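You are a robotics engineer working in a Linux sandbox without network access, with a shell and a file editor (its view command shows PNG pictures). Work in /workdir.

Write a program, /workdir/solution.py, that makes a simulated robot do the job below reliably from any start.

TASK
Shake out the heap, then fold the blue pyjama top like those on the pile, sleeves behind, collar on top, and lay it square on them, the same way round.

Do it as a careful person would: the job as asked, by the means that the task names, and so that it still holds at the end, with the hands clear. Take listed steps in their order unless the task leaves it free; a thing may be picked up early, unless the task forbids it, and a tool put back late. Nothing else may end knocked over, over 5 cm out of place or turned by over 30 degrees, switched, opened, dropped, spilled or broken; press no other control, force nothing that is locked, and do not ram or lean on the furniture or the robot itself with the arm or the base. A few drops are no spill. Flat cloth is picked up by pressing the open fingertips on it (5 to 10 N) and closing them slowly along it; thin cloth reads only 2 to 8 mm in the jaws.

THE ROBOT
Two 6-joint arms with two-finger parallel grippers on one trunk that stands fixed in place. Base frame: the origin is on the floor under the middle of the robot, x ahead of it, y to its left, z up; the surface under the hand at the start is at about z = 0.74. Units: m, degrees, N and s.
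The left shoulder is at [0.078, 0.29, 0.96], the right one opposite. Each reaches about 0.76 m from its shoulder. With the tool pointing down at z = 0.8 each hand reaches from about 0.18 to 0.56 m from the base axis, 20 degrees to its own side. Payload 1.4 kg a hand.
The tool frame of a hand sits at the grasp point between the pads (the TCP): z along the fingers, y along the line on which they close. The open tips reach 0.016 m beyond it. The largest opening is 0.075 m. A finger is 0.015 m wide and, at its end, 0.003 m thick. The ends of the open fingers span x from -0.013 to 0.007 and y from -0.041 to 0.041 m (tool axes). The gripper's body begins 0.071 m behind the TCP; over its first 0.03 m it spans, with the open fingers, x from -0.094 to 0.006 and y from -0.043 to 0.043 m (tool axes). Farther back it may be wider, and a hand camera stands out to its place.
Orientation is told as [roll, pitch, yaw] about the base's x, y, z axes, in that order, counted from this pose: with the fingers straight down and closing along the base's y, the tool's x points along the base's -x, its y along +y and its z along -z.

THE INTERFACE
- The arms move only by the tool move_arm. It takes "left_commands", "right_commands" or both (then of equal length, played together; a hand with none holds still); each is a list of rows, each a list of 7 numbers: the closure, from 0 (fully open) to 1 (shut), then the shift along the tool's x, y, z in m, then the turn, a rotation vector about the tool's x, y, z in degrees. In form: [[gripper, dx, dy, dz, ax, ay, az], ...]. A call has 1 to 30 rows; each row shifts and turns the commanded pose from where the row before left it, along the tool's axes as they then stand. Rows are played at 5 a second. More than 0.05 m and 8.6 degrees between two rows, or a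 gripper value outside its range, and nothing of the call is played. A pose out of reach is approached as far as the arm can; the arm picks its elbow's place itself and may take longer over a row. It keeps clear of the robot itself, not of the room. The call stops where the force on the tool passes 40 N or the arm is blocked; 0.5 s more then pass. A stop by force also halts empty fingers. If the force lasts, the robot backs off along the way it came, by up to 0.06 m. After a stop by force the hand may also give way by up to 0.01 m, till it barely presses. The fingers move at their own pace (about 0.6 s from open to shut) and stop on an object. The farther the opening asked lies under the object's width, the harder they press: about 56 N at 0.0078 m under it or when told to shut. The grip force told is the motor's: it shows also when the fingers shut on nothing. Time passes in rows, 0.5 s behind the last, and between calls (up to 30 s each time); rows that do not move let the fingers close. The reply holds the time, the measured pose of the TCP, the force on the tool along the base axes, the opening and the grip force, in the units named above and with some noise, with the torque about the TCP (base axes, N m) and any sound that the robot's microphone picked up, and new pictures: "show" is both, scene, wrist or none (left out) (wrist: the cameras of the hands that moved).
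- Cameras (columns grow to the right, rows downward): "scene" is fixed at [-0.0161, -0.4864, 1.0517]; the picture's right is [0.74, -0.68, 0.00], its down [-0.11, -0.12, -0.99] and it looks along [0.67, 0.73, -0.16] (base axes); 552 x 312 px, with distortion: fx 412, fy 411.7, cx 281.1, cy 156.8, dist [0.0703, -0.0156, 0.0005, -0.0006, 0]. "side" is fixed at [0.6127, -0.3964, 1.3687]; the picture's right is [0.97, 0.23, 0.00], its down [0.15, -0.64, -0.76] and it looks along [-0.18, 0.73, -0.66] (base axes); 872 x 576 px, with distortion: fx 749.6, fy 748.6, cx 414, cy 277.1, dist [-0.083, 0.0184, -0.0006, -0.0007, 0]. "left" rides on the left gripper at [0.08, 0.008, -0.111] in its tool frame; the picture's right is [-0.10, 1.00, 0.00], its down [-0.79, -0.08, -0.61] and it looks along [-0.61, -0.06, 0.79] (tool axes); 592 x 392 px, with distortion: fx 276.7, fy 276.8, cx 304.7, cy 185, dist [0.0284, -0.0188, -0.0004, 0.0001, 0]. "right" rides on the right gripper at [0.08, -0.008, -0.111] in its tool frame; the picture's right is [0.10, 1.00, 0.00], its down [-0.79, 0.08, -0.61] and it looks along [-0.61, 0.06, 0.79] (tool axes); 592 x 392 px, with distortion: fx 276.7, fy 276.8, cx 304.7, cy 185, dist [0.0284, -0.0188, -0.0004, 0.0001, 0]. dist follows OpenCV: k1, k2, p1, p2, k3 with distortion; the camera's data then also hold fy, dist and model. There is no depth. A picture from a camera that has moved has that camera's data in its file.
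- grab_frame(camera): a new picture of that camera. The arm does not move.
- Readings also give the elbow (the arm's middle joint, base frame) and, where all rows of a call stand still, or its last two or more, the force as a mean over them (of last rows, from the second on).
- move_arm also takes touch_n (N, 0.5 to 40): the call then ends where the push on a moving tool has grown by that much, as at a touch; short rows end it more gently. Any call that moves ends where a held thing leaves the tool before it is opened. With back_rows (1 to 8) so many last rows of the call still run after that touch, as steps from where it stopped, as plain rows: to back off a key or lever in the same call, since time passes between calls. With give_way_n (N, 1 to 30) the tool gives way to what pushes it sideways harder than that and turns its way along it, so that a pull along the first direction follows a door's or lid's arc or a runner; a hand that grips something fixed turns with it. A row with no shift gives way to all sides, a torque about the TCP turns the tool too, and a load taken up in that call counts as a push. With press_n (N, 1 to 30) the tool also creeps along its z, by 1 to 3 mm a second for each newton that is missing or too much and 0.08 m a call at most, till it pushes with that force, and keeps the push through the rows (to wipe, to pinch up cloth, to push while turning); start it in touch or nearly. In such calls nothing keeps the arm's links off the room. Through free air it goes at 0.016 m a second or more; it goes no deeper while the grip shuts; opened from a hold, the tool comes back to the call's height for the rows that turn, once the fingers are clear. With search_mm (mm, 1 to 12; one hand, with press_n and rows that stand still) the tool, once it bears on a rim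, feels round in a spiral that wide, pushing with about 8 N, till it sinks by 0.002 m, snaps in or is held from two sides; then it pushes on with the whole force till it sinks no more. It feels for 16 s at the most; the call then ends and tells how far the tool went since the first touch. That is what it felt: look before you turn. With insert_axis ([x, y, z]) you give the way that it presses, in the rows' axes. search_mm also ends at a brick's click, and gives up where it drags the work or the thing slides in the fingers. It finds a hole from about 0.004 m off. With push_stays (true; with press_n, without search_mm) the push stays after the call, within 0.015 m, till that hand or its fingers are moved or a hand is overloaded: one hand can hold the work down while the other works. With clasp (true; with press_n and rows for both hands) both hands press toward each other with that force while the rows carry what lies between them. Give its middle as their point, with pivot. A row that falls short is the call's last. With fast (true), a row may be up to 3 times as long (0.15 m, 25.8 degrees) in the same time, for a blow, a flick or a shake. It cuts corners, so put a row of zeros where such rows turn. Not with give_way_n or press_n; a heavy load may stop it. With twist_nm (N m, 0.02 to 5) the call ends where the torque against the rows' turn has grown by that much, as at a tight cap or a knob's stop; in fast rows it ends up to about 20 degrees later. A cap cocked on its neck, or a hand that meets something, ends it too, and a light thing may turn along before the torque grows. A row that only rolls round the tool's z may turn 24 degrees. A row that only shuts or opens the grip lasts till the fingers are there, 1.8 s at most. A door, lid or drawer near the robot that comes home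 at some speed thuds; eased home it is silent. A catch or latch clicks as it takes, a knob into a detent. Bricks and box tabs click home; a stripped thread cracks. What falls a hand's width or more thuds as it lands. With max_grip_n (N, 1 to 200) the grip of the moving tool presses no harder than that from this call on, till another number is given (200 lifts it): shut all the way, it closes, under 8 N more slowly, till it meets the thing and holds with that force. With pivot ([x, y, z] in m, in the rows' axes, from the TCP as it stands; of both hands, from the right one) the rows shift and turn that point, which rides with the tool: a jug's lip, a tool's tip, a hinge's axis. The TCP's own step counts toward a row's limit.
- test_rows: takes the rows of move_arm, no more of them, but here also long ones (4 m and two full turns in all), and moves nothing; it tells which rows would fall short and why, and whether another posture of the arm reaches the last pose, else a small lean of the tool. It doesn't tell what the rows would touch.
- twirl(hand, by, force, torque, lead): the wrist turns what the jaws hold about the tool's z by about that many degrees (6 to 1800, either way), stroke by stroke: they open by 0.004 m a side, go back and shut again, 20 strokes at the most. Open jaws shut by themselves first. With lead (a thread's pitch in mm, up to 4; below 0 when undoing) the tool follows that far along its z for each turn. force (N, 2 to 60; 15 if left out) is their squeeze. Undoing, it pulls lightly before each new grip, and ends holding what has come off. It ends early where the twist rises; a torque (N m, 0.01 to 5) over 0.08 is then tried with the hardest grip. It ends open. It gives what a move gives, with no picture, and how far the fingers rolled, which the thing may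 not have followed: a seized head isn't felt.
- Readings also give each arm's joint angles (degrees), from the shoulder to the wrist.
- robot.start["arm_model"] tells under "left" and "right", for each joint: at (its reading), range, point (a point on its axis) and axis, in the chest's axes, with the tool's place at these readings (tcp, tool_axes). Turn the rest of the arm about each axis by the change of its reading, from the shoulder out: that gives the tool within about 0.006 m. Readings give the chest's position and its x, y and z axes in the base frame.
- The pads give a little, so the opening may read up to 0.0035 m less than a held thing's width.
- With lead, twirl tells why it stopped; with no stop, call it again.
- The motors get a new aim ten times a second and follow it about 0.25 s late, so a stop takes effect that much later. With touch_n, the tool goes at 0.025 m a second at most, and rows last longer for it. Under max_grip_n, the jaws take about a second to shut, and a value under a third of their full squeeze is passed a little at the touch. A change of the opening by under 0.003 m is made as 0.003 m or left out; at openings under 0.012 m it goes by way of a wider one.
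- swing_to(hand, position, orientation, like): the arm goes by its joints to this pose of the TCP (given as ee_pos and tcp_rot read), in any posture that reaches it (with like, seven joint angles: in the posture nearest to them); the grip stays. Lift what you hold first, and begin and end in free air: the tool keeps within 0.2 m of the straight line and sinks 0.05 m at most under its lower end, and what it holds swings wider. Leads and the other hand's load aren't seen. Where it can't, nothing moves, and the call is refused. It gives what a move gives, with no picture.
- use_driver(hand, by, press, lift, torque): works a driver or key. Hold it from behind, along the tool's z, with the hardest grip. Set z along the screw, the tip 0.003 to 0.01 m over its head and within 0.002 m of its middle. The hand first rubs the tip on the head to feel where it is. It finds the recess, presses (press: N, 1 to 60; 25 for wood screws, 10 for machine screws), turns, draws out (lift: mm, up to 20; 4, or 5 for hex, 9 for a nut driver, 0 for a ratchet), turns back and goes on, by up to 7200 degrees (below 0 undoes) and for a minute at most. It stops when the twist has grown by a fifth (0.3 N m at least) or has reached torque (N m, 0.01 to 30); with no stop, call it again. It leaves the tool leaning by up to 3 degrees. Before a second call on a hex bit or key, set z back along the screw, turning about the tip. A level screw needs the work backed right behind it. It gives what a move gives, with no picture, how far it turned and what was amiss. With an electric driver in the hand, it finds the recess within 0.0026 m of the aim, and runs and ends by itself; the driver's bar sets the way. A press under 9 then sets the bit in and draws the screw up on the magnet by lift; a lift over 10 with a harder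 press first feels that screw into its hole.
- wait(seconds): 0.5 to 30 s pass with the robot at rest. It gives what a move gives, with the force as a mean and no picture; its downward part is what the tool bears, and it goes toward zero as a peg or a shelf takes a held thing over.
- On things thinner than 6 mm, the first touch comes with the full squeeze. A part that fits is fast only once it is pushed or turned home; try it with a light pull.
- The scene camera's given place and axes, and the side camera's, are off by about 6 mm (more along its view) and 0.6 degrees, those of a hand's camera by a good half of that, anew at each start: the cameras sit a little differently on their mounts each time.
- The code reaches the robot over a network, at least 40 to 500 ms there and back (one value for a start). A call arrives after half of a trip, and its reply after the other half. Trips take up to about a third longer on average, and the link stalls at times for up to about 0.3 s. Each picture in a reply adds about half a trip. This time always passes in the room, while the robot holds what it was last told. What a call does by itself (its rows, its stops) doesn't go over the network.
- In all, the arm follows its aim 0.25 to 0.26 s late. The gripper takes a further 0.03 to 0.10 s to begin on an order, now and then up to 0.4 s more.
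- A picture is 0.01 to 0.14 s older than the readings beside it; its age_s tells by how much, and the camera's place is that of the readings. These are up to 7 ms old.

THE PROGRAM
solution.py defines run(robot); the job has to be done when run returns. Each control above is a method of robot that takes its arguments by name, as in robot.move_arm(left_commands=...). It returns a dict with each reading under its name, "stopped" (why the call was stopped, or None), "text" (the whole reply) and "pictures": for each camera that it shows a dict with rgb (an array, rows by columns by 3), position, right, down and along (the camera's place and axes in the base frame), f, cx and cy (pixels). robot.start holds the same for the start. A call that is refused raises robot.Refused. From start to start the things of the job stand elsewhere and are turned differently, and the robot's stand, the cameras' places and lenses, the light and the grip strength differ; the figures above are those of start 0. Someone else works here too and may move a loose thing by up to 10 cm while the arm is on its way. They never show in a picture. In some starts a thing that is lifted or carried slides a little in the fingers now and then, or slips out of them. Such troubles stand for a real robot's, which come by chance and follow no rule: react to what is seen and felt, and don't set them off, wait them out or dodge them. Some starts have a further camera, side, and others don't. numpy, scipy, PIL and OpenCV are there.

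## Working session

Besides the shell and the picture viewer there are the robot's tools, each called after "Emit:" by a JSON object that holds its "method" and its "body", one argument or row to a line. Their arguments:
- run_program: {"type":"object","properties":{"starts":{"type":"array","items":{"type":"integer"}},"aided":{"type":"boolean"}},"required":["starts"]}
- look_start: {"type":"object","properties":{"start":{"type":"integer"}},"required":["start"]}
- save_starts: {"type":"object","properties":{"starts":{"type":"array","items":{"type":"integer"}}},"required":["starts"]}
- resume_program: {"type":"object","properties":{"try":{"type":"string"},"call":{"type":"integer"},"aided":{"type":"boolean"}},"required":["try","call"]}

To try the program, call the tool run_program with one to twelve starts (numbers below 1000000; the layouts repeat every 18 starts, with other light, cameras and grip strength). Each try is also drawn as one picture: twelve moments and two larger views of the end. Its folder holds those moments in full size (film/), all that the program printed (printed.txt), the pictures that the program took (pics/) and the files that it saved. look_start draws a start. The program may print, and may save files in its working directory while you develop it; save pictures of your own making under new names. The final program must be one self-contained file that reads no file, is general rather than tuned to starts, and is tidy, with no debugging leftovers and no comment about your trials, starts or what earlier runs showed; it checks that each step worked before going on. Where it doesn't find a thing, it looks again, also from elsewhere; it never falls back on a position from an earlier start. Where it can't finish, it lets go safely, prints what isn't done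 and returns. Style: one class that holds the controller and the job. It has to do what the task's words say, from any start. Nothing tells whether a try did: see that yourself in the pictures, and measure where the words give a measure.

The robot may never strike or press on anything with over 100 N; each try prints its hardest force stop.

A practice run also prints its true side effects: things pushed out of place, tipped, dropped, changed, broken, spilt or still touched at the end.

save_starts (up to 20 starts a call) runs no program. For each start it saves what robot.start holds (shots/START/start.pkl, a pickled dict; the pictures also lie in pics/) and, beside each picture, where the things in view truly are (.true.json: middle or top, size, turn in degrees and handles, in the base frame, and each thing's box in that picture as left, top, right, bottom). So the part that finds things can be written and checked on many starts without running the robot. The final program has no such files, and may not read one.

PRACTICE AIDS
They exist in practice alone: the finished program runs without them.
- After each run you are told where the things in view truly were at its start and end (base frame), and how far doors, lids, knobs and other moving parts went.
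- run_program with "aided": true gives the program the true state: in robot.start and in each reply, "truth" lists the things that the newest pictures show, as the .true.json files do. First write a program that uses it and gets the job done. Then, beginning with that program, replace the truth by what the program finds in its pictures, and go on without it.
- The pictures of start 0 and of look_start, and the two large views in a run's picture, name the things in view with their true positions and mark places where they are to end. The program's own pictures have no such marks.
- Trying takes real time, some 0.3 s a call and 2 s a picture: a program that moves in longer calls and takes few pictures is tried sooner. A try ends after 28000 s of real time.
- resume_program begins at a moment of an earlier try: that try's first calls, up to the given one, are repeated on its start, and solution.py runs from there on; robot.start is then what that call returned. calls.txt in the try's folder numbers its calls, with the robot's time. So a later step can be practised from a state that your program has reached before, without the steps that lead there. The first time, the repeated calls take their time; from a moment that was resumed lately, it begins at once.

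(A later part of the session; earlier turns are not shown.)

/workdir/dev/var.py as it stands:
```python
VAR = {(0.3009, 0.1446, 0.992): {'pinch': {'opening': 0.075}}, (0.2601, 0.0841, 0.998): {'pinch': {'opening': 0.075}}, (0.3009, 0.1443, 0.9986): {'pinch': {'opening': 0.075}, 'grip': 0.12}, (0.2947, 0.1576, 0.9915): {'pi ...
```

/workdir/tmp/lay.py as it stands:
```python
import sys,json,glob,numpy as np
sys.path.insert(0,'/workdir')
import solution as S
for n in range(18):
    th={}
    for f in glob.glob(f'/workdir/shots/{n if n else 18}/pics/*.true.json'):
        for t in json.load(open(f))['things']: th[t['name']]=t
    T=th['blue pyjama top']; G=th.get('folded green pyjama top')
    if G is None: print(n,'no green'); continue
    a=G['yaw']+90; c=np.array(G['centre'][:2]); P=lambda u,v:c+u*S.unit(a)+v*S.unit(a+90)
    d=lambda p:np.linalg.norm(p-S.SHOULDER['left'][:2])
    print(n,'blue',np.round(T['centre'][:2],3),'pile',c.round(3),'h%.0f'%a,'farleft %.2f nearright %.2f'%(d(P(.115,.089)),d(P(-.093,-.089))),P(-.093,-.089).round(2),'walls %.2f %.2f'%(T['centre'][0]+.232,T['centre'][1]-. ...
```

```bash
cd /workdir; cat src/c_job.py; cat dev/f2.py; cat src/z_debug.py; cat mk.sh
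```

```text
    def look_over(self, near, y, yaw=0.0):
        """Both cameras look over the table from the line x = near on, at either side of y."""
        y = np.clip(y, -0.15, 0.12)
        self.follow({hand: [max(near + 0.03, 0.22), y + side * 0.17, 0.99, yaw, -5, 0] for hand, side in zip(HANDS, (1, -1))},
                    closure=1, step=0.044, rest=2)
        return self.snap()

    def find_top(self, expected, spread, seen=0.7, agrees=0.8):
        """Look for the blue top on the table, from further places too until its outline is clear."""
        views = []
        for shift, yaw in ((0, 0), (0.08, -25), (-0.08, 25)):
            near = np.clip(rim_of(expected)[:, 0].min(), 0.17, 0.36)
            views += self.look_over(near, middle_of(expected)[1] + shift, yaw)
            top = self.locate(views, 'blue', expected, spread, 30)
            if top['seen'] > seen and top['agrees'] > agrees:
                break
        return top

    def look_at_pile(self, pile, shift=0.0, yaw=0.0):
        x, y = middle_of(pile)
        self.follow({'left': [0.3, 0.1, 1.03, -30, 10, 0], 'right': [max(x - 0.09, 0.25), y + shift, 1.0, yaw, -12, 0]},
                    closure=1, step=0.044, rest=2)
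        return self.snap(['right'])

    def find_pile(self):
        """Look for the top of the pile, from further places too until its outline is clear."""
        pile = self.pile or outline(z=PILE_TOP - 0.005, crease=0.233, left=HALF_WIDTH, right=HALF_WIDTH, x=0.05, y=-0.38)
        views = []
        for shift, yaw in ((0, 0), (0.08, -25), (-0.04, 15)):
            views += self.look_at_pile(pile, shift, yaw)
            found = self.locate(views, 'green', {**pile, 'scale': 1.0}, {'scale': 0.03}, 60)
            if found['seen'] > 0.7 and found['agrees'] > 0.8:
                self.pile = found
                return found
        raise RuntimeError('the pile was not found')

    def calibrate(self):
        """Find the top lying open, and with it how the true tools are turned against the read ones."""
        views = [self.view(hand, self.robot.start['pictures'][hand]) for hand in HANDS]
        top = self.locate(views, 'blue', outline(), {'scale': 0.003}, 180, calibrate=True)
        x, y = middle_of(top) if top['agrees'] > 0.7 else (0.45, 0.0)
        self.wall = x + LENGTH / 2
        for shift, yaw in ((0, 0), (0.08, -25), (-0.08, 25)):
            views += self.look_over(max(x - LENGTH / 2, 0.17), y + shift, yaw)
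            views += self.look_over(x - 0.06, y + shift, yaw)
            top = self.locate(views, 'blue', outline(), {'scale': 0.003}, 180, calibrate=True)
            if top['seen'] > 0.8 and top['agrees'] > 0.85:
                self.offset = top.pop('offsets')
                self.aim = {hand: self.measured(hand) for hand in HANDS}
                self.wall = rim_of(top)[:, 0].max()
                return top
            views = []
        raise RuntimeError('the blue top was not found lying open')

    # ------------------------------------------------------------ handling cloth

    def pinch_poses(self, wanted):
        """The poses with level fingertips that are nearest to the wanted ones and within the arms' limits."""
        turns, tilts = (grid.ravel() for grid in np.meshgrid(np.arange(-40, 41, 4), np.arange(-44, 47, 2)))
        poses = dict(wanted)
        for hand in list(wanted) * len(wanted):
            trials = np.c_[np.tile(wanted[hand][:3], (len(turns), 1)), wanted[hand][3] + turns, tilts, 0 * tilts]
            cost = 0.06 * turns ** 2 + 0.01 * (tilts - wanted[hand][4]) ** 2
            for height in (0, 0.04):
                tracks = {**{other: np.tile(pose, (len(turns), 1)) for other, pose in poses.items()}, hand: trials}
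                cost = cost + (self.strain({name: track + height * UP for name, track in tracks.items()}) ** 2).sum(-1)
            poses[hand] = trials[cost.argmin()]
        return poses

    def pinch(self, top, places, yaw, opening=PINCH_OPENING, press=7):
        """Pinch the cloth at the places {hand: (u, v, tilt)} of the outline. Returns (u, v) of where it is held."""
        spots = self.pinch_poses({hand: np.r_[point_on(top, u, v), top['z'] - 0.003, yaw, tilt, 0]
                                  for hand, (u, v, tilt) in places.items()})
        self.follow({hand: spot + 0.06 * UP for hand, spot in spots.items()}, 1 - opening / 0.075, 0.04, 2, exact=True)
        seen = {}
        for view in self.snap():
            hand = view['hand']
            near = self.fit([view], 'blue', top, {'x': 0.005, 'y': 0.005, 'heading': 0.5}, around=spots[hand][:2])
            seen[hand] = near if near['agrees'] > 0.6 else top
            spots[hand][:2] = point_on(seen[hand], *places[hand][:2])
        self.move({hand: spot + 0.018 * UP for hand, spot in spots.items()}, step=0.02, rest=2)
        self.aim = {hand: self.measured(hand) for hand in HANDS}
        self.move({hand: spot + np.r_[-0.015 * axes_of(spot)[:2, 2], 0.008, 0, 0, 0] for hand, spot in spots.items()}, rest=1)
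        self.stay(HANDS, 6, press_n=press)
        for rows in (5, 3, 3):
            if self.stay(HANDS, rows, closure=1, rest=1, press_n=press):
                break
        self.holding = {hand for hand in HANDS if 0.001 < self.opening(hand) < 0.02}
        if len(self.holding) < 2:
            raise RuntimeError('a pinch did not take')
        return {hand: cloth_coordinates(seen[hand], self.measured(hand)) for hand in HANDS}

    def carry(self, ways, step=0.025, rest=0):
        self.follow(ways, step=step, rest=rest)
        if any(self.opening(hand) < 0.001 for hand in HANDS):
            raise RuntimeError('the top slipped from a hand')

    def held_fold(self):
        """Middle and direction of the line from the right hand to the left, and its length."""
        left, right = (self.measured(hand)[:2] for hand in HANDS)
        return (left + right) / 2, heading_of(left - right), np.linalg.norm(left - right)

    @staticmethod
    def spanned(keys, span, angles):
        """Ways for both hands, a span apart, through keys of [x, y, z, direction] of the line between them."""
        return {hand: [[*(key[:2] + side * span / 2 * unit(key[3])), key[2], key[3] + angles[hand][0], *angles[hand][1:]]
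                       for key in np.array(keys, float)] for hand, side in zip(HANDS, (1, -1))}

    def trim(self):
        """Take the arms' sag out of the aims that follow."""
        for hand in HANDS:
            self.aim[hand][:3] = self.measured(hand)[:3]

    def release(self, outward):
        """Open, and draw the fingers off outward so that the pleats fall flat."""
        self.holding.clear()
        self.stay(HANDS, 1, closure=0.45, rest=2)
        self.follow({hand: [self.aim[hand] + np.r_[0.03 * outward, height, 0, 0, 0] for height in (0.03, 0.11)]
                     for hand in HANDS}, step=0.02)

    # ------------------------------------------------------------ moving the pile

    @staticmethod
    def moved(pile, middle, heading):
        turned = {**pile, 'heading': heading}
        x, y = middle - middle_of(turned) + [pile['x'], pile['y']]
        return {**turned, 'x': x, 'y': y}

    @staticmethod
    def on_pile(pile, ahead, left):
        return middle_of(pile) + np.multiply.outer(ahead, unit(pile['heading'])) + np.multiply.outer(left, unit(pile['heading'] + 90))

    def place_in_reach(self, pile):
        """The pile moved just so far that the left hand reaches over all of it."""
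        middle = middle_of(pile)
        for distance in np.arange(0, 0.4, 0.01):
            heading = pile['heading'] - np.clip(110 * distance, 0, max(pile['heading'] + 22, 0))
            across = (heading + pile['heading']) / 2 + 90
            way = heading_of([np.clip(middle[0], 0.39, self.wall - 0.25) - middle[0], distance])
            goal = self.moved(pile, middle + distance * unit(np.clip(way, across - 22, across + 22)), heading)
            if np.linalg.norm(self.on_pile(goal, -0.093, -HALF_WIDTH) - SHOULDER['left'][:2]) < REACH:
                break
        return goal

    def push_pile(self, goal):
        """Slide the pile with the right fingertips, from the spot on its side that also turns it as wanted."""
        pile, turn = self.pile, goal['heading'] - self.pile['heading']
        side = np.sign((middle_of(goal) - middle_of(pile)) @ unit(pile['heading'] + 90))
        spots = np.linspace(-0.06, 0.06, 49)
        starts, ends = (self.on_pile(shape, spots, -side * PILE_HALF[1]) for shape in (pile, goal))
        levers, ways = (starts + ends - middle_of(pile) - middle_of(goal)) / 2, ends - starts
        turns = (levers[:, 0] * ways[:, 1] - levers[:, 1] * ways[:, 0]) / (0.08 ** 2 + dot(levers, levers))
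        best = abs(np.degrees(turns) - turn).argmin()
        clear = -side * unit(pile['heading'] + 90)
        angles = pile['heading'], np.clip(200 * (starts[best, 0] - 0.32), 0, 38), -6 if side > 0 else -36
        pose = lambda point, gap, height: np.r_[point + gap * clear, TABLE + height, angles]
        firm = (0.4, 0.05, 0.6)
        self.follow({'right': pose(starts[best], 0.03, 0.11)}, closure=1, step=0.044, firmness=firm)
        self.pile = None
        self.follow({'right': pose(starts[best], 0.03, 0.025)}, step=0.02, rest=1, firmness=firm)
        self.aim['right'][:3] = self.measured('right')[:3]
        self.follow({'right': [pose(starts[best], 0.02, 0.012), pose(ends[best], 0, 0.012)]}, step=0.012, rest=1, firmness=firm)
        self.follow({'right': [pose(ends[best], 0.025, 0.02), pose(ends[best], 0.035, 0.12)]}, firmness=firm)
        self.pile = goal

    # ------------------------------------------------------------ the job

    def shake_and_fold_across(self, top, grip=CREASE_GRIP):
        """Lift the top by its crease, shake it, and lay it down, collar to the right, on its hem half."""
        self.pinch(top, {'left': (CREASE, grip, 0), 'right': (CREASE, -grip, 0)}, top['heading'] + 90)
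        (x, y), direction, span = self.held_fold()
        span += 0.004
        angles = {hand: (0, self.measured(hand)[4], 0) for hand in HANDS}
        self.carry(self.spanned([[x, y, TABLE + 0.04, direction], [x - 0.02, y, 1.03, direction]], span, angles))
        hang = dict(self.aim)
        self.move({hand: [hang[hand] + [0.035, 0, -0.02, 0, 0, 0], hang[hand]] * 3
                   for hand in HANDS}, step=0.046, rest=4)
        heading, middle = -85, np.array([np.clip(self.wall - 0.26, 0.405, 0.44), 0.0])
        key = lambda way, height: [*(middle + way * unit(heading)), TABLE + height, heading + 90]
        self.carry(self.spanned([key(0.13, 0.26)], span, angles), rest=4)
        self.trim()
        angles = {hand: (0, tilt, -25) for hand, (_, tilt, _) in angles.items()}
        self.carry(self.spanned([key(0.125, 0.212), key(-0.02, 0.083)], span, angles), 0.015)
        self.trim()
        self.carry(self.spanned([key(-0.075, 0.028), key(-0.115 + PLEAT, 0.02)], span, angles), 0.015)
        self.release(-unit(heading))
        return self.moved(outline(z=TABLE + 0.005, crease=CREASE - 0.003, hem=2 * CREASE - 0.01), middle, heading)

    def pile_seen_by_hands(self):
        """The pile as each hand sees it from where it will let go."""
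        pile = self.pile
        spots = {hand: self.on_pile(pile, u - (LENGTH + CREASE) / 2, HALF_WIDTH) for hand, u in SIDE_GRIPS.items()}
        self.follow({hand: np.r_[spots[hand], PILE_TOP + 0.08, pile['heading'], tilt, lean]
                     for hand, tilt, lean in (('left', 14, -35), ('right', -14, -20))}, closure=0.2, step=0.04, rest=2)
        seen = {}
        for view in self.snap():
            near = self.fit([view], 'green', {**pile, 'scale': 1.0}, {'x': 0.02, 'y': 0.02, 'heading': 1.5, 'scale': 0.03},
                            around=spots[view['hand']])
            seen[view['hand']] = near if near['agrees'] > 0.7 else pile
        return seen

    def fold_sides_onto_pile(self, top, piles, higher=0.02, **pinching):
        """Lift the top by its left fold line and lay it on the pile, to the right and back, sleeves underneath."""
        held = self.pinch(top, {'left': (SIDE_GRIPS['left'], HALF_WIDTH, 14), 'right': (SIDE_GRIPS['right'], HALF_WIDTH, -14)},
                          top['heading'], **pinching)
        (x, y), direction, span = self.held_fold()
        tilts = {hand: self.measured(hand)[4] for hand in HANDS}
        angles = {hand: (-180, tilts[hand], 0) for hand in HANDS}
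        self.carry(self.spanned([[x, y, TABLE + 0.04, direction], [x - 0.06, y, 0.98, direction], [0.42, y - 0.03, 1.14, direction + 15]],
                                span + 0.004, angles))
        heading = self.pile['heading']

        def over_pile(*keys):
            return {hand: [np.r_[self.on_pile(piles[hand], held[hand][0] - (LENGTH + CREASE) / 2 + taut, left), PILE_TOP + height,
                                 heading, tilts[hand] + rising * max(height - 0.08, 0), lean] for left, height in keys]
                    for hand, taut, rising, lean in (('left', -0.002, 30, -45), ('right', 0.002, 100, -20))}

        self.carry(over_pile((0.13, 0.37)), rest=4)
        self.trim()
        self.carry(over_pile((0.125, 0.335), (-0.04, 0.195 + higher)), 0.02)
        self.trim()
        self.carry(over_pile((-0.089, 0.158 + higher)), 0.015, rest=2)
        self.carry(over_pile((0.03, 0.05)), 0.015)
        self.trim()
        self.carry(over_pile((0.05, 0.032), (0.076, 0.024)), 0.015)
        self.release(unit(heading + 90))

    def do_job(self):
        top = self.calibrate()
        self.right_wall = rim_of(self.find_pile())[:, 1].min() - 0.08
        top = self.shake_and_fold_across(self.find_top(top, {'scale': 0.003}))


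def run(robot):
    try:
        Folder(robot).do_job()
    except RuntimeError as problem:
        print('Not done:', problem)
def variant(s):
    f = list(s.robot.start['left_ee_pos']); return VAR.get(tuple(f), {})
def tell(s, tag, cams=('side', 'scene')):
    s.n += 1; s.shot(tag, cams)
    if s.dry: return
    T = s.thing('blue')
    if T: print('  TELL', s.n, tag, T.get('own_corners'), 'neck', T.get('neck'), 'top', T.get('top_z'), 'corners', T.get('corners'))
    for c in ('green', 'red'):
        T = s.thing(c)
        if T: print('     ', c, T['centre'], T['yaw'] + 90)
def main(s):
    V = variant(s); print('VARIANT', V)
    top = s.calibrate()
    s.right_wall = rim_of(s.find_pile())[:, 1].min() - 0.08
    top = s.shake_and_fold_across(s.find_top(top, {'scale': 0.003}), V.get('grip', 0.14))
    home = s.find_pile(); tell(s, 'crossed')
    for _ in range(2):
        goal = s.place_in_reach(s.pile); d = np.linalg.norm(middle_of(goal) - middle_of(s.pile)); print('GOAL', middle_of(goal), goal['heading'], d)
        if d < 0.025: break
        s.push_pile(goal); s.find_pile(); tell(s, 'pushed')
    piles = s.pile_seen_by_hands()
    for h in HANDS: print('  PILE', h, brief(piles[h]), middle_of(piles[h]))
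    s.follow({h: s.aim[h] + 0.1 * UP for h in HANDS}, step=0.044)
    top = s.find_top(top, {'scale': 0.005, 'crease': 0.02, 'hem': 0.02}, 0.5, 0.5)
    s.fold_sides_onto_pile(top, piles, **V.get('pinch', {}))
    s.locate(s.look_at_pile(s.pile), 'blue', {**s.pile, 'z': PILE_TOP + 0.012}, {'left': 0.02, 'right': 0.02, 'crease': 0.02}, 10); tell(s, 'laid')
    if np.linalg.norm(middle_of(home) - middle_of(s.pile)) > 0.02:
        s.push_pile(home); s.locate(s.look_at_pile(s.pile), 'blue', {**s.pile, 'z': PILE_TOP + 0.012}, {'left': 0.02, 'right': 0.02, 'crease': 0.02}, 10)
    tell(s, 'back')


# ================= DEV ONLY =================
import pickle, time, sys
np.set_printoptions(precision=3, suppress=True, linewidth=200)
def brief(t):
    return ' '.join(f"{k}={t[k]:.3f}" for k in t if k != 'offsets' and t[k] not in (1.0, -1.0, 0.0))
class Dev(Folder):
    def __init__(s, robot):
        super().__init__(robot); s.log = []; s.n = 0; s.truth = robot.start.get('truth'); s.dry = type(robot).__name__ == 'Fake'; s.film = False
    def who(s):
        f = sys._getframe(2); out = []
        while f and len(out) < 4:
            if f.f_code.co_name not in ('move', 'follow', 'stay', 'run', 'do_job', 'main', '<module>', 'pinch_') and f.f_code.co_filename == __file__: out.append(f.f_code.co_name)
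            f = f.f_back
        return out
    def shot(s, tag, cams=('side',)):
        if s.dry: return
        for c in cams:
            try: r = s.robot.grab_frame(camera=c)
            except s.robot.Refused: continue
            if r.get('truth'): s.truth = r['truth']
            if c in r['pictures']: cv2.imwrite(f'v_{s.n:03d}_{tag}_{c}.jpg', r['pictures'][c]['rgb'][:, :, ::-1])
    def thing(s, n):
        return next((t for t in s.truth or [] if n in t['name']), None)
    def move(s, ways, closure=None, step=0.044, rest=0, **o):
        tr = s.spaced(ways, step, 8.5); st = s.strain(tr); who = s.who(); s.n += 1
        ok = super().move(ways, closure, step, rest, **o)
        out = f"#{s.n} {s.reading['time_s']:.0f}s {who[0][:8] if who else ''} n{len(st)}"
        if st.max() > 14: out += f" STRAIN {st.max():.0f}@{np.unravel_index(st.argmax(), st.shape)}".replace('np.int64', '')
        for h in ways:
            m = s.measured(h); out += f" |{h[0]} {m[:3]} {m[3:].round()} e{((m - s.aim[h])[:3] * 1000).round()} F{s.reading[h + '_wrist_force'][2]:.0f} w{s.opening(h) * 1000:.1f}"
            if 'press_n' in o: out += f" T{axes_of(m)[:, 0] @ s.reading[h + '_wrist_torque']:.2f} lean{m[5]:.1f}"
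        if not ok: out += f" STOP {s.reading.get('stopped')} {[(k, s.reading[k]) for k in s.reading if 'reach' in k]}"
        print(out)
        if who and (who[0] in ('carry', 'release', 'push_pile', 'shake_and_fold_across') or (who[0] == 'pinch' and closure == 1)):
            s.shot(who[0][:7], ('side', 'scene') if who[0] == 'carry' else ('side',))
            T = s.thing('blue')
            if T and who[0] == 'carry': print('      hem', T.get('own_corners', [])[:2], 'slv', T.get('own_corners', [])[2:], 'neck', T.get('neck'))
            if who[0] == 'carry' and rest == 4 and not s.dry: s.snap()
        return ok
    def snap(s, hands=HANDS):
        if s.dry: return [{'hand': h} for h in hands]
        V = super().snap(hands); s.log.append(('views', s.n, V, s.offset))
        for v in V: cv2.imwrite(f"v_{s.n:03d}_look_{v['hand']}.jpg", v['rgb'][:, :, ::-1])
        return V
    def fit(s, views, colour, top, spread, calibrate=False, around=None):
        if s.dry: return {**top, 'seen': 1, 'agrees': 1, 'sticks_out': 0}
        t = super().fit(views, colour, top, spread, calibrate, around)
        if around is not None:
            uv = cloth_coordinates(top, around); print(f"   near {views[0]['hand']} d{((point_on(t, *uv) - around) * 1000).round(1)} agrees {t['agrees']:.2f}")
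        return t
    def locate(s, views, colour, top, spread, turn, calibrate=False):
        if s.dry: return s.robot.locate(s, colour, top, calibrate)
        t = super().locate(views, colour, top, spread, turn, calibrate); s.log.append(('locate', s.n, colour, t, top))
        print('  SEE', colour, brief(t), 'mid', middle_of(t), *([np.r_[np.degrees(v[:3]), v[3:] * 1000].round(1) for v in t['offsets'].values()] if calibrate and 'offsets' in t else []))
        if s.truth is not None:
            s.shot('see'); T = s.thing(colour)
            if T: print('  TRUE', *(f'{k}={T[k]}' for k in ('centre', 'yaw', 'neck') if k in T), T.get('own_corners', '')[:2], 'neck seen', point_on(t, 0.434, 0))
        return t
def run(robot):
    b = Dev(robot); t = time.time(); out = sys.stdout
    if not b.dry: sys.stdout = open('log.txt', 'w', buffering=1)
    try: (main if 'main' in globals() else Dev.do_job)(b)
    except RuntimeError as problem: print('Not done:', problem, file=out)
    finally:
        sys.stdout = out
        b.shot('end', ('side', 'scene')); pickle.dump(b.log, open('log.pkl', 'wb')); print('real', round(time.time() - t))
#!/bin/bash
# mk.sh final | mk.sh dev [extra.py]
cd /workdir
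if [ "$1" = final ]; then cat src/a_head.py src/b_ctrl.py src/c_job.py > solution.py
else shift; cat src/a_head.py src/b_ctrl.py src/c_job.py src/z_debug.py "$@" > solution.py; fi
python3 -m py_compile solution.py
```

```bash
cd /workdir; cat tmp/jo.py; cat tools/dry.py; cat tools/vm.sh tools/zoom.py tools/var.py; python3 tmp/lay.py; ls runs | tail -30
```

```text
import sys,re,glob,pickle,json,cv2,numpy as np
sys.path.insert(0,'/workdir'); import solution as S
from solution import *
np.set_printoptions(precision=1,suppress=True,linewidth=220)
def twists(hand,tip,axes):
    x,z,base=axes[:,0],axes[:,2],SHOULDER[hand]; kn=tip-(0.1663+TIP)*z-0.044*x; out=normalised((kn-base)*[1,1,0]); side=np.cross([0,0,1.],out)
    link=normalised(z-(z@side)*side); wr,sh=kn-WRIST*link,base+0.02*out; ah,ab=(wr-sh)@out,(wr-sh)[2]; sp=np.hypot(ah,ab)
    bend=np.arccos(np.clip((sp**2-UPPER_ARM**2-FOREARM**2)/(2*UPPER_ARM*FOREARM),-1,1)); rise=np.arctan2(ah,ab)-np.arctan2(FOREARM*np.sin(bend),UPPER_ARM+FOREARM*np.cos(bend))
    el=sh+UPPER_ARM*(out*np.sin(rise)+np.cos(rise)*np.array([0,0,1.]))
    A=np.array([[0,0,1.],side,side,side,np.cross(side,link),z]); P=np.array([base,sh,el,wr,kn,kn])
    return A,np.cross(A,tip-P)
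def load(run):
    n=int(run.split('start')[1]); L=pickle.load(open(f'/workdir/runs/{run}/log.pkl','rb')); txt=open(f'/workdir/runs/{run}/log.txt').read().split('\n')
    m=[l for l in txt if l.startswith('  TRUE') and 'neck=' in l][0]; neck=np.array(eval(re.search(r'neck=(\[[^]]*\])',m).group(1))); oc=np.array(eval(re.search(r'(\[\[.*\]\])',m).group(1)))
    o=oc[:,:2].mean(0); top=outline(x=o[0],y=o[1],heading=heading_of(neck[:2]-o),scale=np.linalg.norm(neck[:2]-o)/0.434)
    G=[txt[i+1] for i,l in enumerate(txt) if 'SEE green' in l]; out=[]; gi=0; pinched=False; first_pinch=min([int(l[1:].split()[0]) for l in txt if ' pinch ' in l]+[999])
    for i,e in enumerate(L):
        if e[0]!='views': continue
        nxt=L[i+1] if i+1<len(L) else None
        if nxt and nxt[0]=='locate' and nxt[2]=='green':
            g=G[gi]; gi+=1; c=np.array(eval(re.search(r'centre=(\[[^]]*\])',g).group(1))); a=float(re.search(r'yaw=([-\d.]+)',g).group(1))+90
            if c[2]>0.773 or c[1]<-0.56: continue
            sh=Folder.moved(outline(z=PILE_TOP-0.005,crease=0.233,left=.089,right=.089),c[:2],a); col='green'
        elif e[1]<=first_pinch: sh,col=top,'blue'
        else: continue
        for v in e[2]:
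            ed=find_colour(v['rgb'],col)[2]
            if len(ed)<30: continue
            ed=ed[::1+len(ed)//150]; out.append(dict(v=v,n=e[1],col=col,sh=sh,d=np.c_[cv2.undistortPoints(ed[:,None],*v['lens'])[:,0],np.ones(len(ed))],tw=twists(v['hand'],v['tip'],v['axes'])))
    return out
b=Folder.__new__(Folder)
def off(o,p,model):
    v=o['v']; A,T=o['tw']
    if model=='tool': return p[:6]*np.r_[[np.radians(3)]*3,[.006]*3]
    cam=p[6:12]*np.r_[[np.radians(.4)]*3,[.003]*3]; dq=p[:6]*np.radians(2.5)
    r=np.r_[v['axes'].T@(dq@A),v['axes'].T@(dq@T)]
    if model=='arm':
        s=A[1]; F=np.array([np.cross(s,[0,0,1.]),s,[0,0,1.]]); r=np.r_[v['axes'].T@(dq[:3]@F),v['axes'].T@((p[3:6]*0.006)@F)]
    if model=='both': cam=p[6:12]*np.r_[[np.radians(3)]*3,[.005]*3]
    return r+cam
if __name__=='__main__':
  for run in sys.argv[1:]:
    D=load(run); print('==',run)
    for h in HANDS:
        V=[o for o in D if o['v']['hand']==h]
        for model in ('tool','joint','arm','both'):
            dist=lambda p:[outside_by(o['sh'],b.on_plane(o['v'],off(o,p,model),o['d'],o['sh']['z'])) for o in V]
            p=np.zeros(12)
            for tol in (0.03,0.006):
                def f(p): d=np.hstack(dist(p)); return np.r_[150*d/np.sqrt(1+(d/tol)**2),p]
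                r=least_squares(f,p,max_nfev=20); p=r.x
            print(h[0],model.ljust(5),'cost %4.0f'%(2*r.cost),' '.join(f"{o['col'][0]}{np.median(abs(d))*1000:.1f}" for o,d in zip(V,dist(p))),p[:6]*2.5 if model in('joint','both') else '',p[6:9]*3 if model=='both' else '')
import sys,pickle,json,glob,importlib.util,os,numpy as np
from scipy.spatial.transform import Rotation as Rot
sp=importlib.util.spec_from_file_location('sol','/workdir/solution.py'); S=importlib.util.module_from_spec(sp); sp.loader.exec_module(S)
R0=np.diag([-1.,1,-1])
class Fake:
    class Refused(Exception): pass
    def __init__(s,n):
        s.start=pickle.load(open(f'/workdir/shots/{n}/start.pkl','rb')); th={}
        for f in glob.glob(f'/workdir/shots/{n if n else 18}/pics/*.true.json'):
            for t in json.load(open(f))['things']: th[t['name']]=t
        s.th=th; s.r=dict(s.start); s.dry=True
        s.p={h:(np.array(s.r[h+'_ee_pos']),Rot.from_euler('xyz',s.r[h+'_tcp_rot'],degrees=True).as_matrix()@R0) for h in S.HANDS}
        T=th['blue pyjama top']; s.walls=(T['centre'][0]+0.232,T['centre'][1]+0.46,T['centre'][1]-0.69); s.worst=[1,1,1]
    def locate(s,b,colour,top,cal):
        q=dict(seen=1,agrees=1,sticks_out=0)
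        if cal:
            T=s.th['blue pyjama top']; oc=np.array(T['own_corners'])[:,:2]; o=(oc[0]+oc[1])/2
            return S.outline(x=o[0],y=o[1],heading=S.heading_of(T['neck'][:2]-o),offsets={h:np.zeros(6) for h in S.HANDS},**q)
        if colour=='green' and b.pile is None:
            G=s.th['folded green pyjama top']; a=G['yaw']+90; x,y=G['centre'][:2]-0.3415*S.unit(a); return {**top,'x':x,'y':y,'heading':a,**q}
        return {**top,**q}
    def move_arm(s,**k):
        s.r=dict(s.r); s.r['pictures']={}
        for h in S.HANDS:
            rows=k.get(h+'_commands') or []; p,R=s.p[h]; assert len(rows)<=30
            for r in rows:
                m=3 if k.get('fast') else 1
                assert np.linalg.norm(r[1:4])<=0.05*m and np.linalg.norm(r[4:])<=8.6*m,r
                p=p+R@r[1:4]; R=R@Rot.from_rotvec(r[4:],degrees=True).as_matrix(); s.r[h+'_grip_width']=max(0.075*(1-r[0]),0.004)
                B=S.posture(h,S.pose_of(p+S.TIP*R[:,2],R))[1]; ok=B[:,0]>s.walls[0]-0.55
                c=[(s.walls[0]-B[:,0]-S.RADII).min(),(s.walls[1]-B[:,1]-S.RADII)[ok].min(),(B[:,1]-s.walls[2]-S.RADII)[ok].min()]; s.worst=np.minimum(s.worst,c)
            s.p[h]=(p,R); s.r[h+'_ee_pos']=p.tolist(); s.r[h+'_tcp_rot']=Rot.from_matrix(R@R0).as_euler('xyz',degrees=True).tolist()
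        s.r['time_s']+=0.9+0.2*max(len(k.get(h+'_commands') or []) for h in S.HANDS); return s.r
    def wait(s,seconds): return s.r
os.chdir('/workdir/tmp')
for n in sys.argv[1:]:
    print('=====',n); f=Fake(int(n)); S.run(f); print('WALLS far/left/right',f.worst,'time %.0f'%f.r['time_s'])
#!/bin/bash
# vm.sh run regex cols w
cd /workdir; python3 - "$@" <<'P'
import sys,re,glob,os; sys.path.insert(0,'tools')
from mont import mont
fs=[f for r in sys.argv[1].split(',') for f in sorted(glob.glob(f'runs/{r}/v_*')) if re.search(sys.argv[2],os.path.basename(f))]
mont(fs,sys.argv[5] if len(sys.argv)>5 else 'tmp/a.png',int(sys.argv[3]),int(sys.argv[4]),[f.split('start')[1].replace('/v_',' ')[:-4] for f in fs])
P
import cv2,numpy as np,sys,glob,re,os
def crop(f,size):
    im=cv2.imread(f); b=im.astype(int); m=((b[...,0]-b[...,2])>25).astype(np.uint8); m=cv2.erode(m,np.ones((3,3)))
    ys,xs=np.nonzero(m)
    if len(xs)<200: return None
    cx,cy=(xs.min()+xs.max())//2,(ys.min()+ys.max())//2; r=max(np.ptp(xs),np.ptp(ys))//2+25
    p=cv2.copyMakeBorder(im,r,r,r,r,cv2.BORDER_CONSTANT); c=cv2.resize(p[cy:cy+2*r,cx:cx+2*r],(size,size),interpolation=cv2.INTER_CUBIC)
    cv2.putText(c,f.split('runs/')[1].replace('_start','s').replace('/v_',' ')[:-4],(4,16),0,0.5,(0,255,255),1); return c
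os.chdir('/workdir')
fs=[f for r in sys.argv[1].split(',') for f in sorted(glob.glob(f'runs/{r}/v_*')) if re.search(sys.argv[2],os.path.basename(f))]
cols,size=int(sys.argv[3]),int(sys.argv[4]); ims=[c for c in (crop(f,size) for f in fs) if c is not None]
ims+=[np.zeros((size,size,3),np.uint8)]*(-len(ims)%cols)
cv2.imwrite(sys.argv[5] if len(sys.argv)>5 else 'tmp/a.png',np.vstack([np.hstack(ims[i:i+cols]) for i in range(0,len(ims),cols)]))
import sys,pickle
V=eval(sys.argv[1]); print('VAR =',{tuple(pickle.load(open(f'/workdir/shots/{n}/start.pkl','rb'))['left_ee_pos']):v for n,v in V.items()})
0 blue [0.513 0.102] pile [ 0.441 -0.406] h7 farleft 0.77 nearright 0.86 [ 0.36 -0.51] walls 0.74 -0.59
1 blue [ 0.414 -0.014] pile [ 0.366 -0.41 ] h-21 farleft 0.80 nearright 0.78 [ 0.25 -0.46] walls 0.65 -0.70
2 blue [0.463 0.007] pile [ 0.511 -0.429] h8 farleft 0.83 nearright 0.91 [ 0.43 -0.53] walls 0.70 -0.68
3 blue [0.418 0.044] pile [ 0.365 -0.395] h-7 farleft 0.76 nearright 0.80 [ 0.26 -0.47] walls 0.65 -0.65
4 blue [ 0.451 -0.032] pile [ 0.454 -0.495] h-20 farleft 0.92 nearright 0.89 [ 0.34 -0.55] walls 0.68 -0.72
5 blue [ 0.447 -0.032] pile [ 0.446 -0.448] h4 farleft 0.82 nearright 0.89 [ 0.36 -0.54] walls 0.68 -0.72
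6 blue [0.409 0.086] pile [ 0.333 -0.392] h4 farleft 0.71 nearright 0.81 [ 0.25 -0.49] walls 0.64 -0.60
7 blue [0.419 0.032] pile [ 0.349 -0.405] h9 farleft 0.71 nearright 0.83 [ 0.27 -0.51] walls 0.65 -0.66
8 blue [0.46  0.018] pile [ 0.364 -0.424] h8 farleft 0.74 nearright 0.86 [ 0.28 -0.53] walls 0.69 -0.67
9 blue [0.499 0.022] pile [ 0.49  -0.398] h3 farleft 0.81 nearright 0.86 [ 0.4  -0.49] walls 0.73 -0.67
10 blue [0.446 0.027] pile [ 0.413 -0.403] h-2 farleft 0.78 nearright 0.83 [ 0.32 -0.49] walls 0.68 -0.66
11 blue [0.506 0.033] pile [ 0.513 -0.405] h-10 farleft 0.86 nearright 0.85 [ 0.41 -0.48] walls 0.74 -0.66
12 blue [0.411 0.009] pile [ 0.338 -0.496] h-10 farleft 0.83 nearright 0.88 [ 0.23 -0.57] walls 0.64 -0.68
13 blue [0.474 0.042] pile [ 0.461 -0.388] h20 farleft 0.74 nearright 0.87 [ 0.4 -0.5] walls 0.71 -0.65
14 blue [ 0.469 -0.07 ] pile [ 0.458 -0.477] h-20 farleft 0.91 nearright 0.87 [ 0.34 -0.53] walls 0.70 -0.76
15 blue [0.463 0.074] pile [ 0.474 -0.341] h1 farleft 0.76 nearright 0.80 [ 0.38 -0.43] walls 0.70 -0.62
16 blue [ 0.403 -0.03 ] pile [ 0.337 -0.51 ] h-12 farleft 0.85 nearright 0.89 [ 0.23 -0.58] walls 0.64 -0.72
17 blue [0.45  0.125] pile [ 0.417 -0.326] h-33 farleft 0.79 nearright 0.69 [ 0.29 -0.35] walls 0.68 -0.56
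010_start15
010_start17
010_start21
010_start24
010_start25
010_start7
011_start14
012_start14
013_start10
013_start1002
013_start13
013_start14
013_start17
013_start19
013_start20
013_start21
013_start23
013_start24
013_start7
013_start9
014_start0
015_start0
015_start10
015_start14
015_start9
016_start0
016_start10
016_start14
016_start9
017_start0
```

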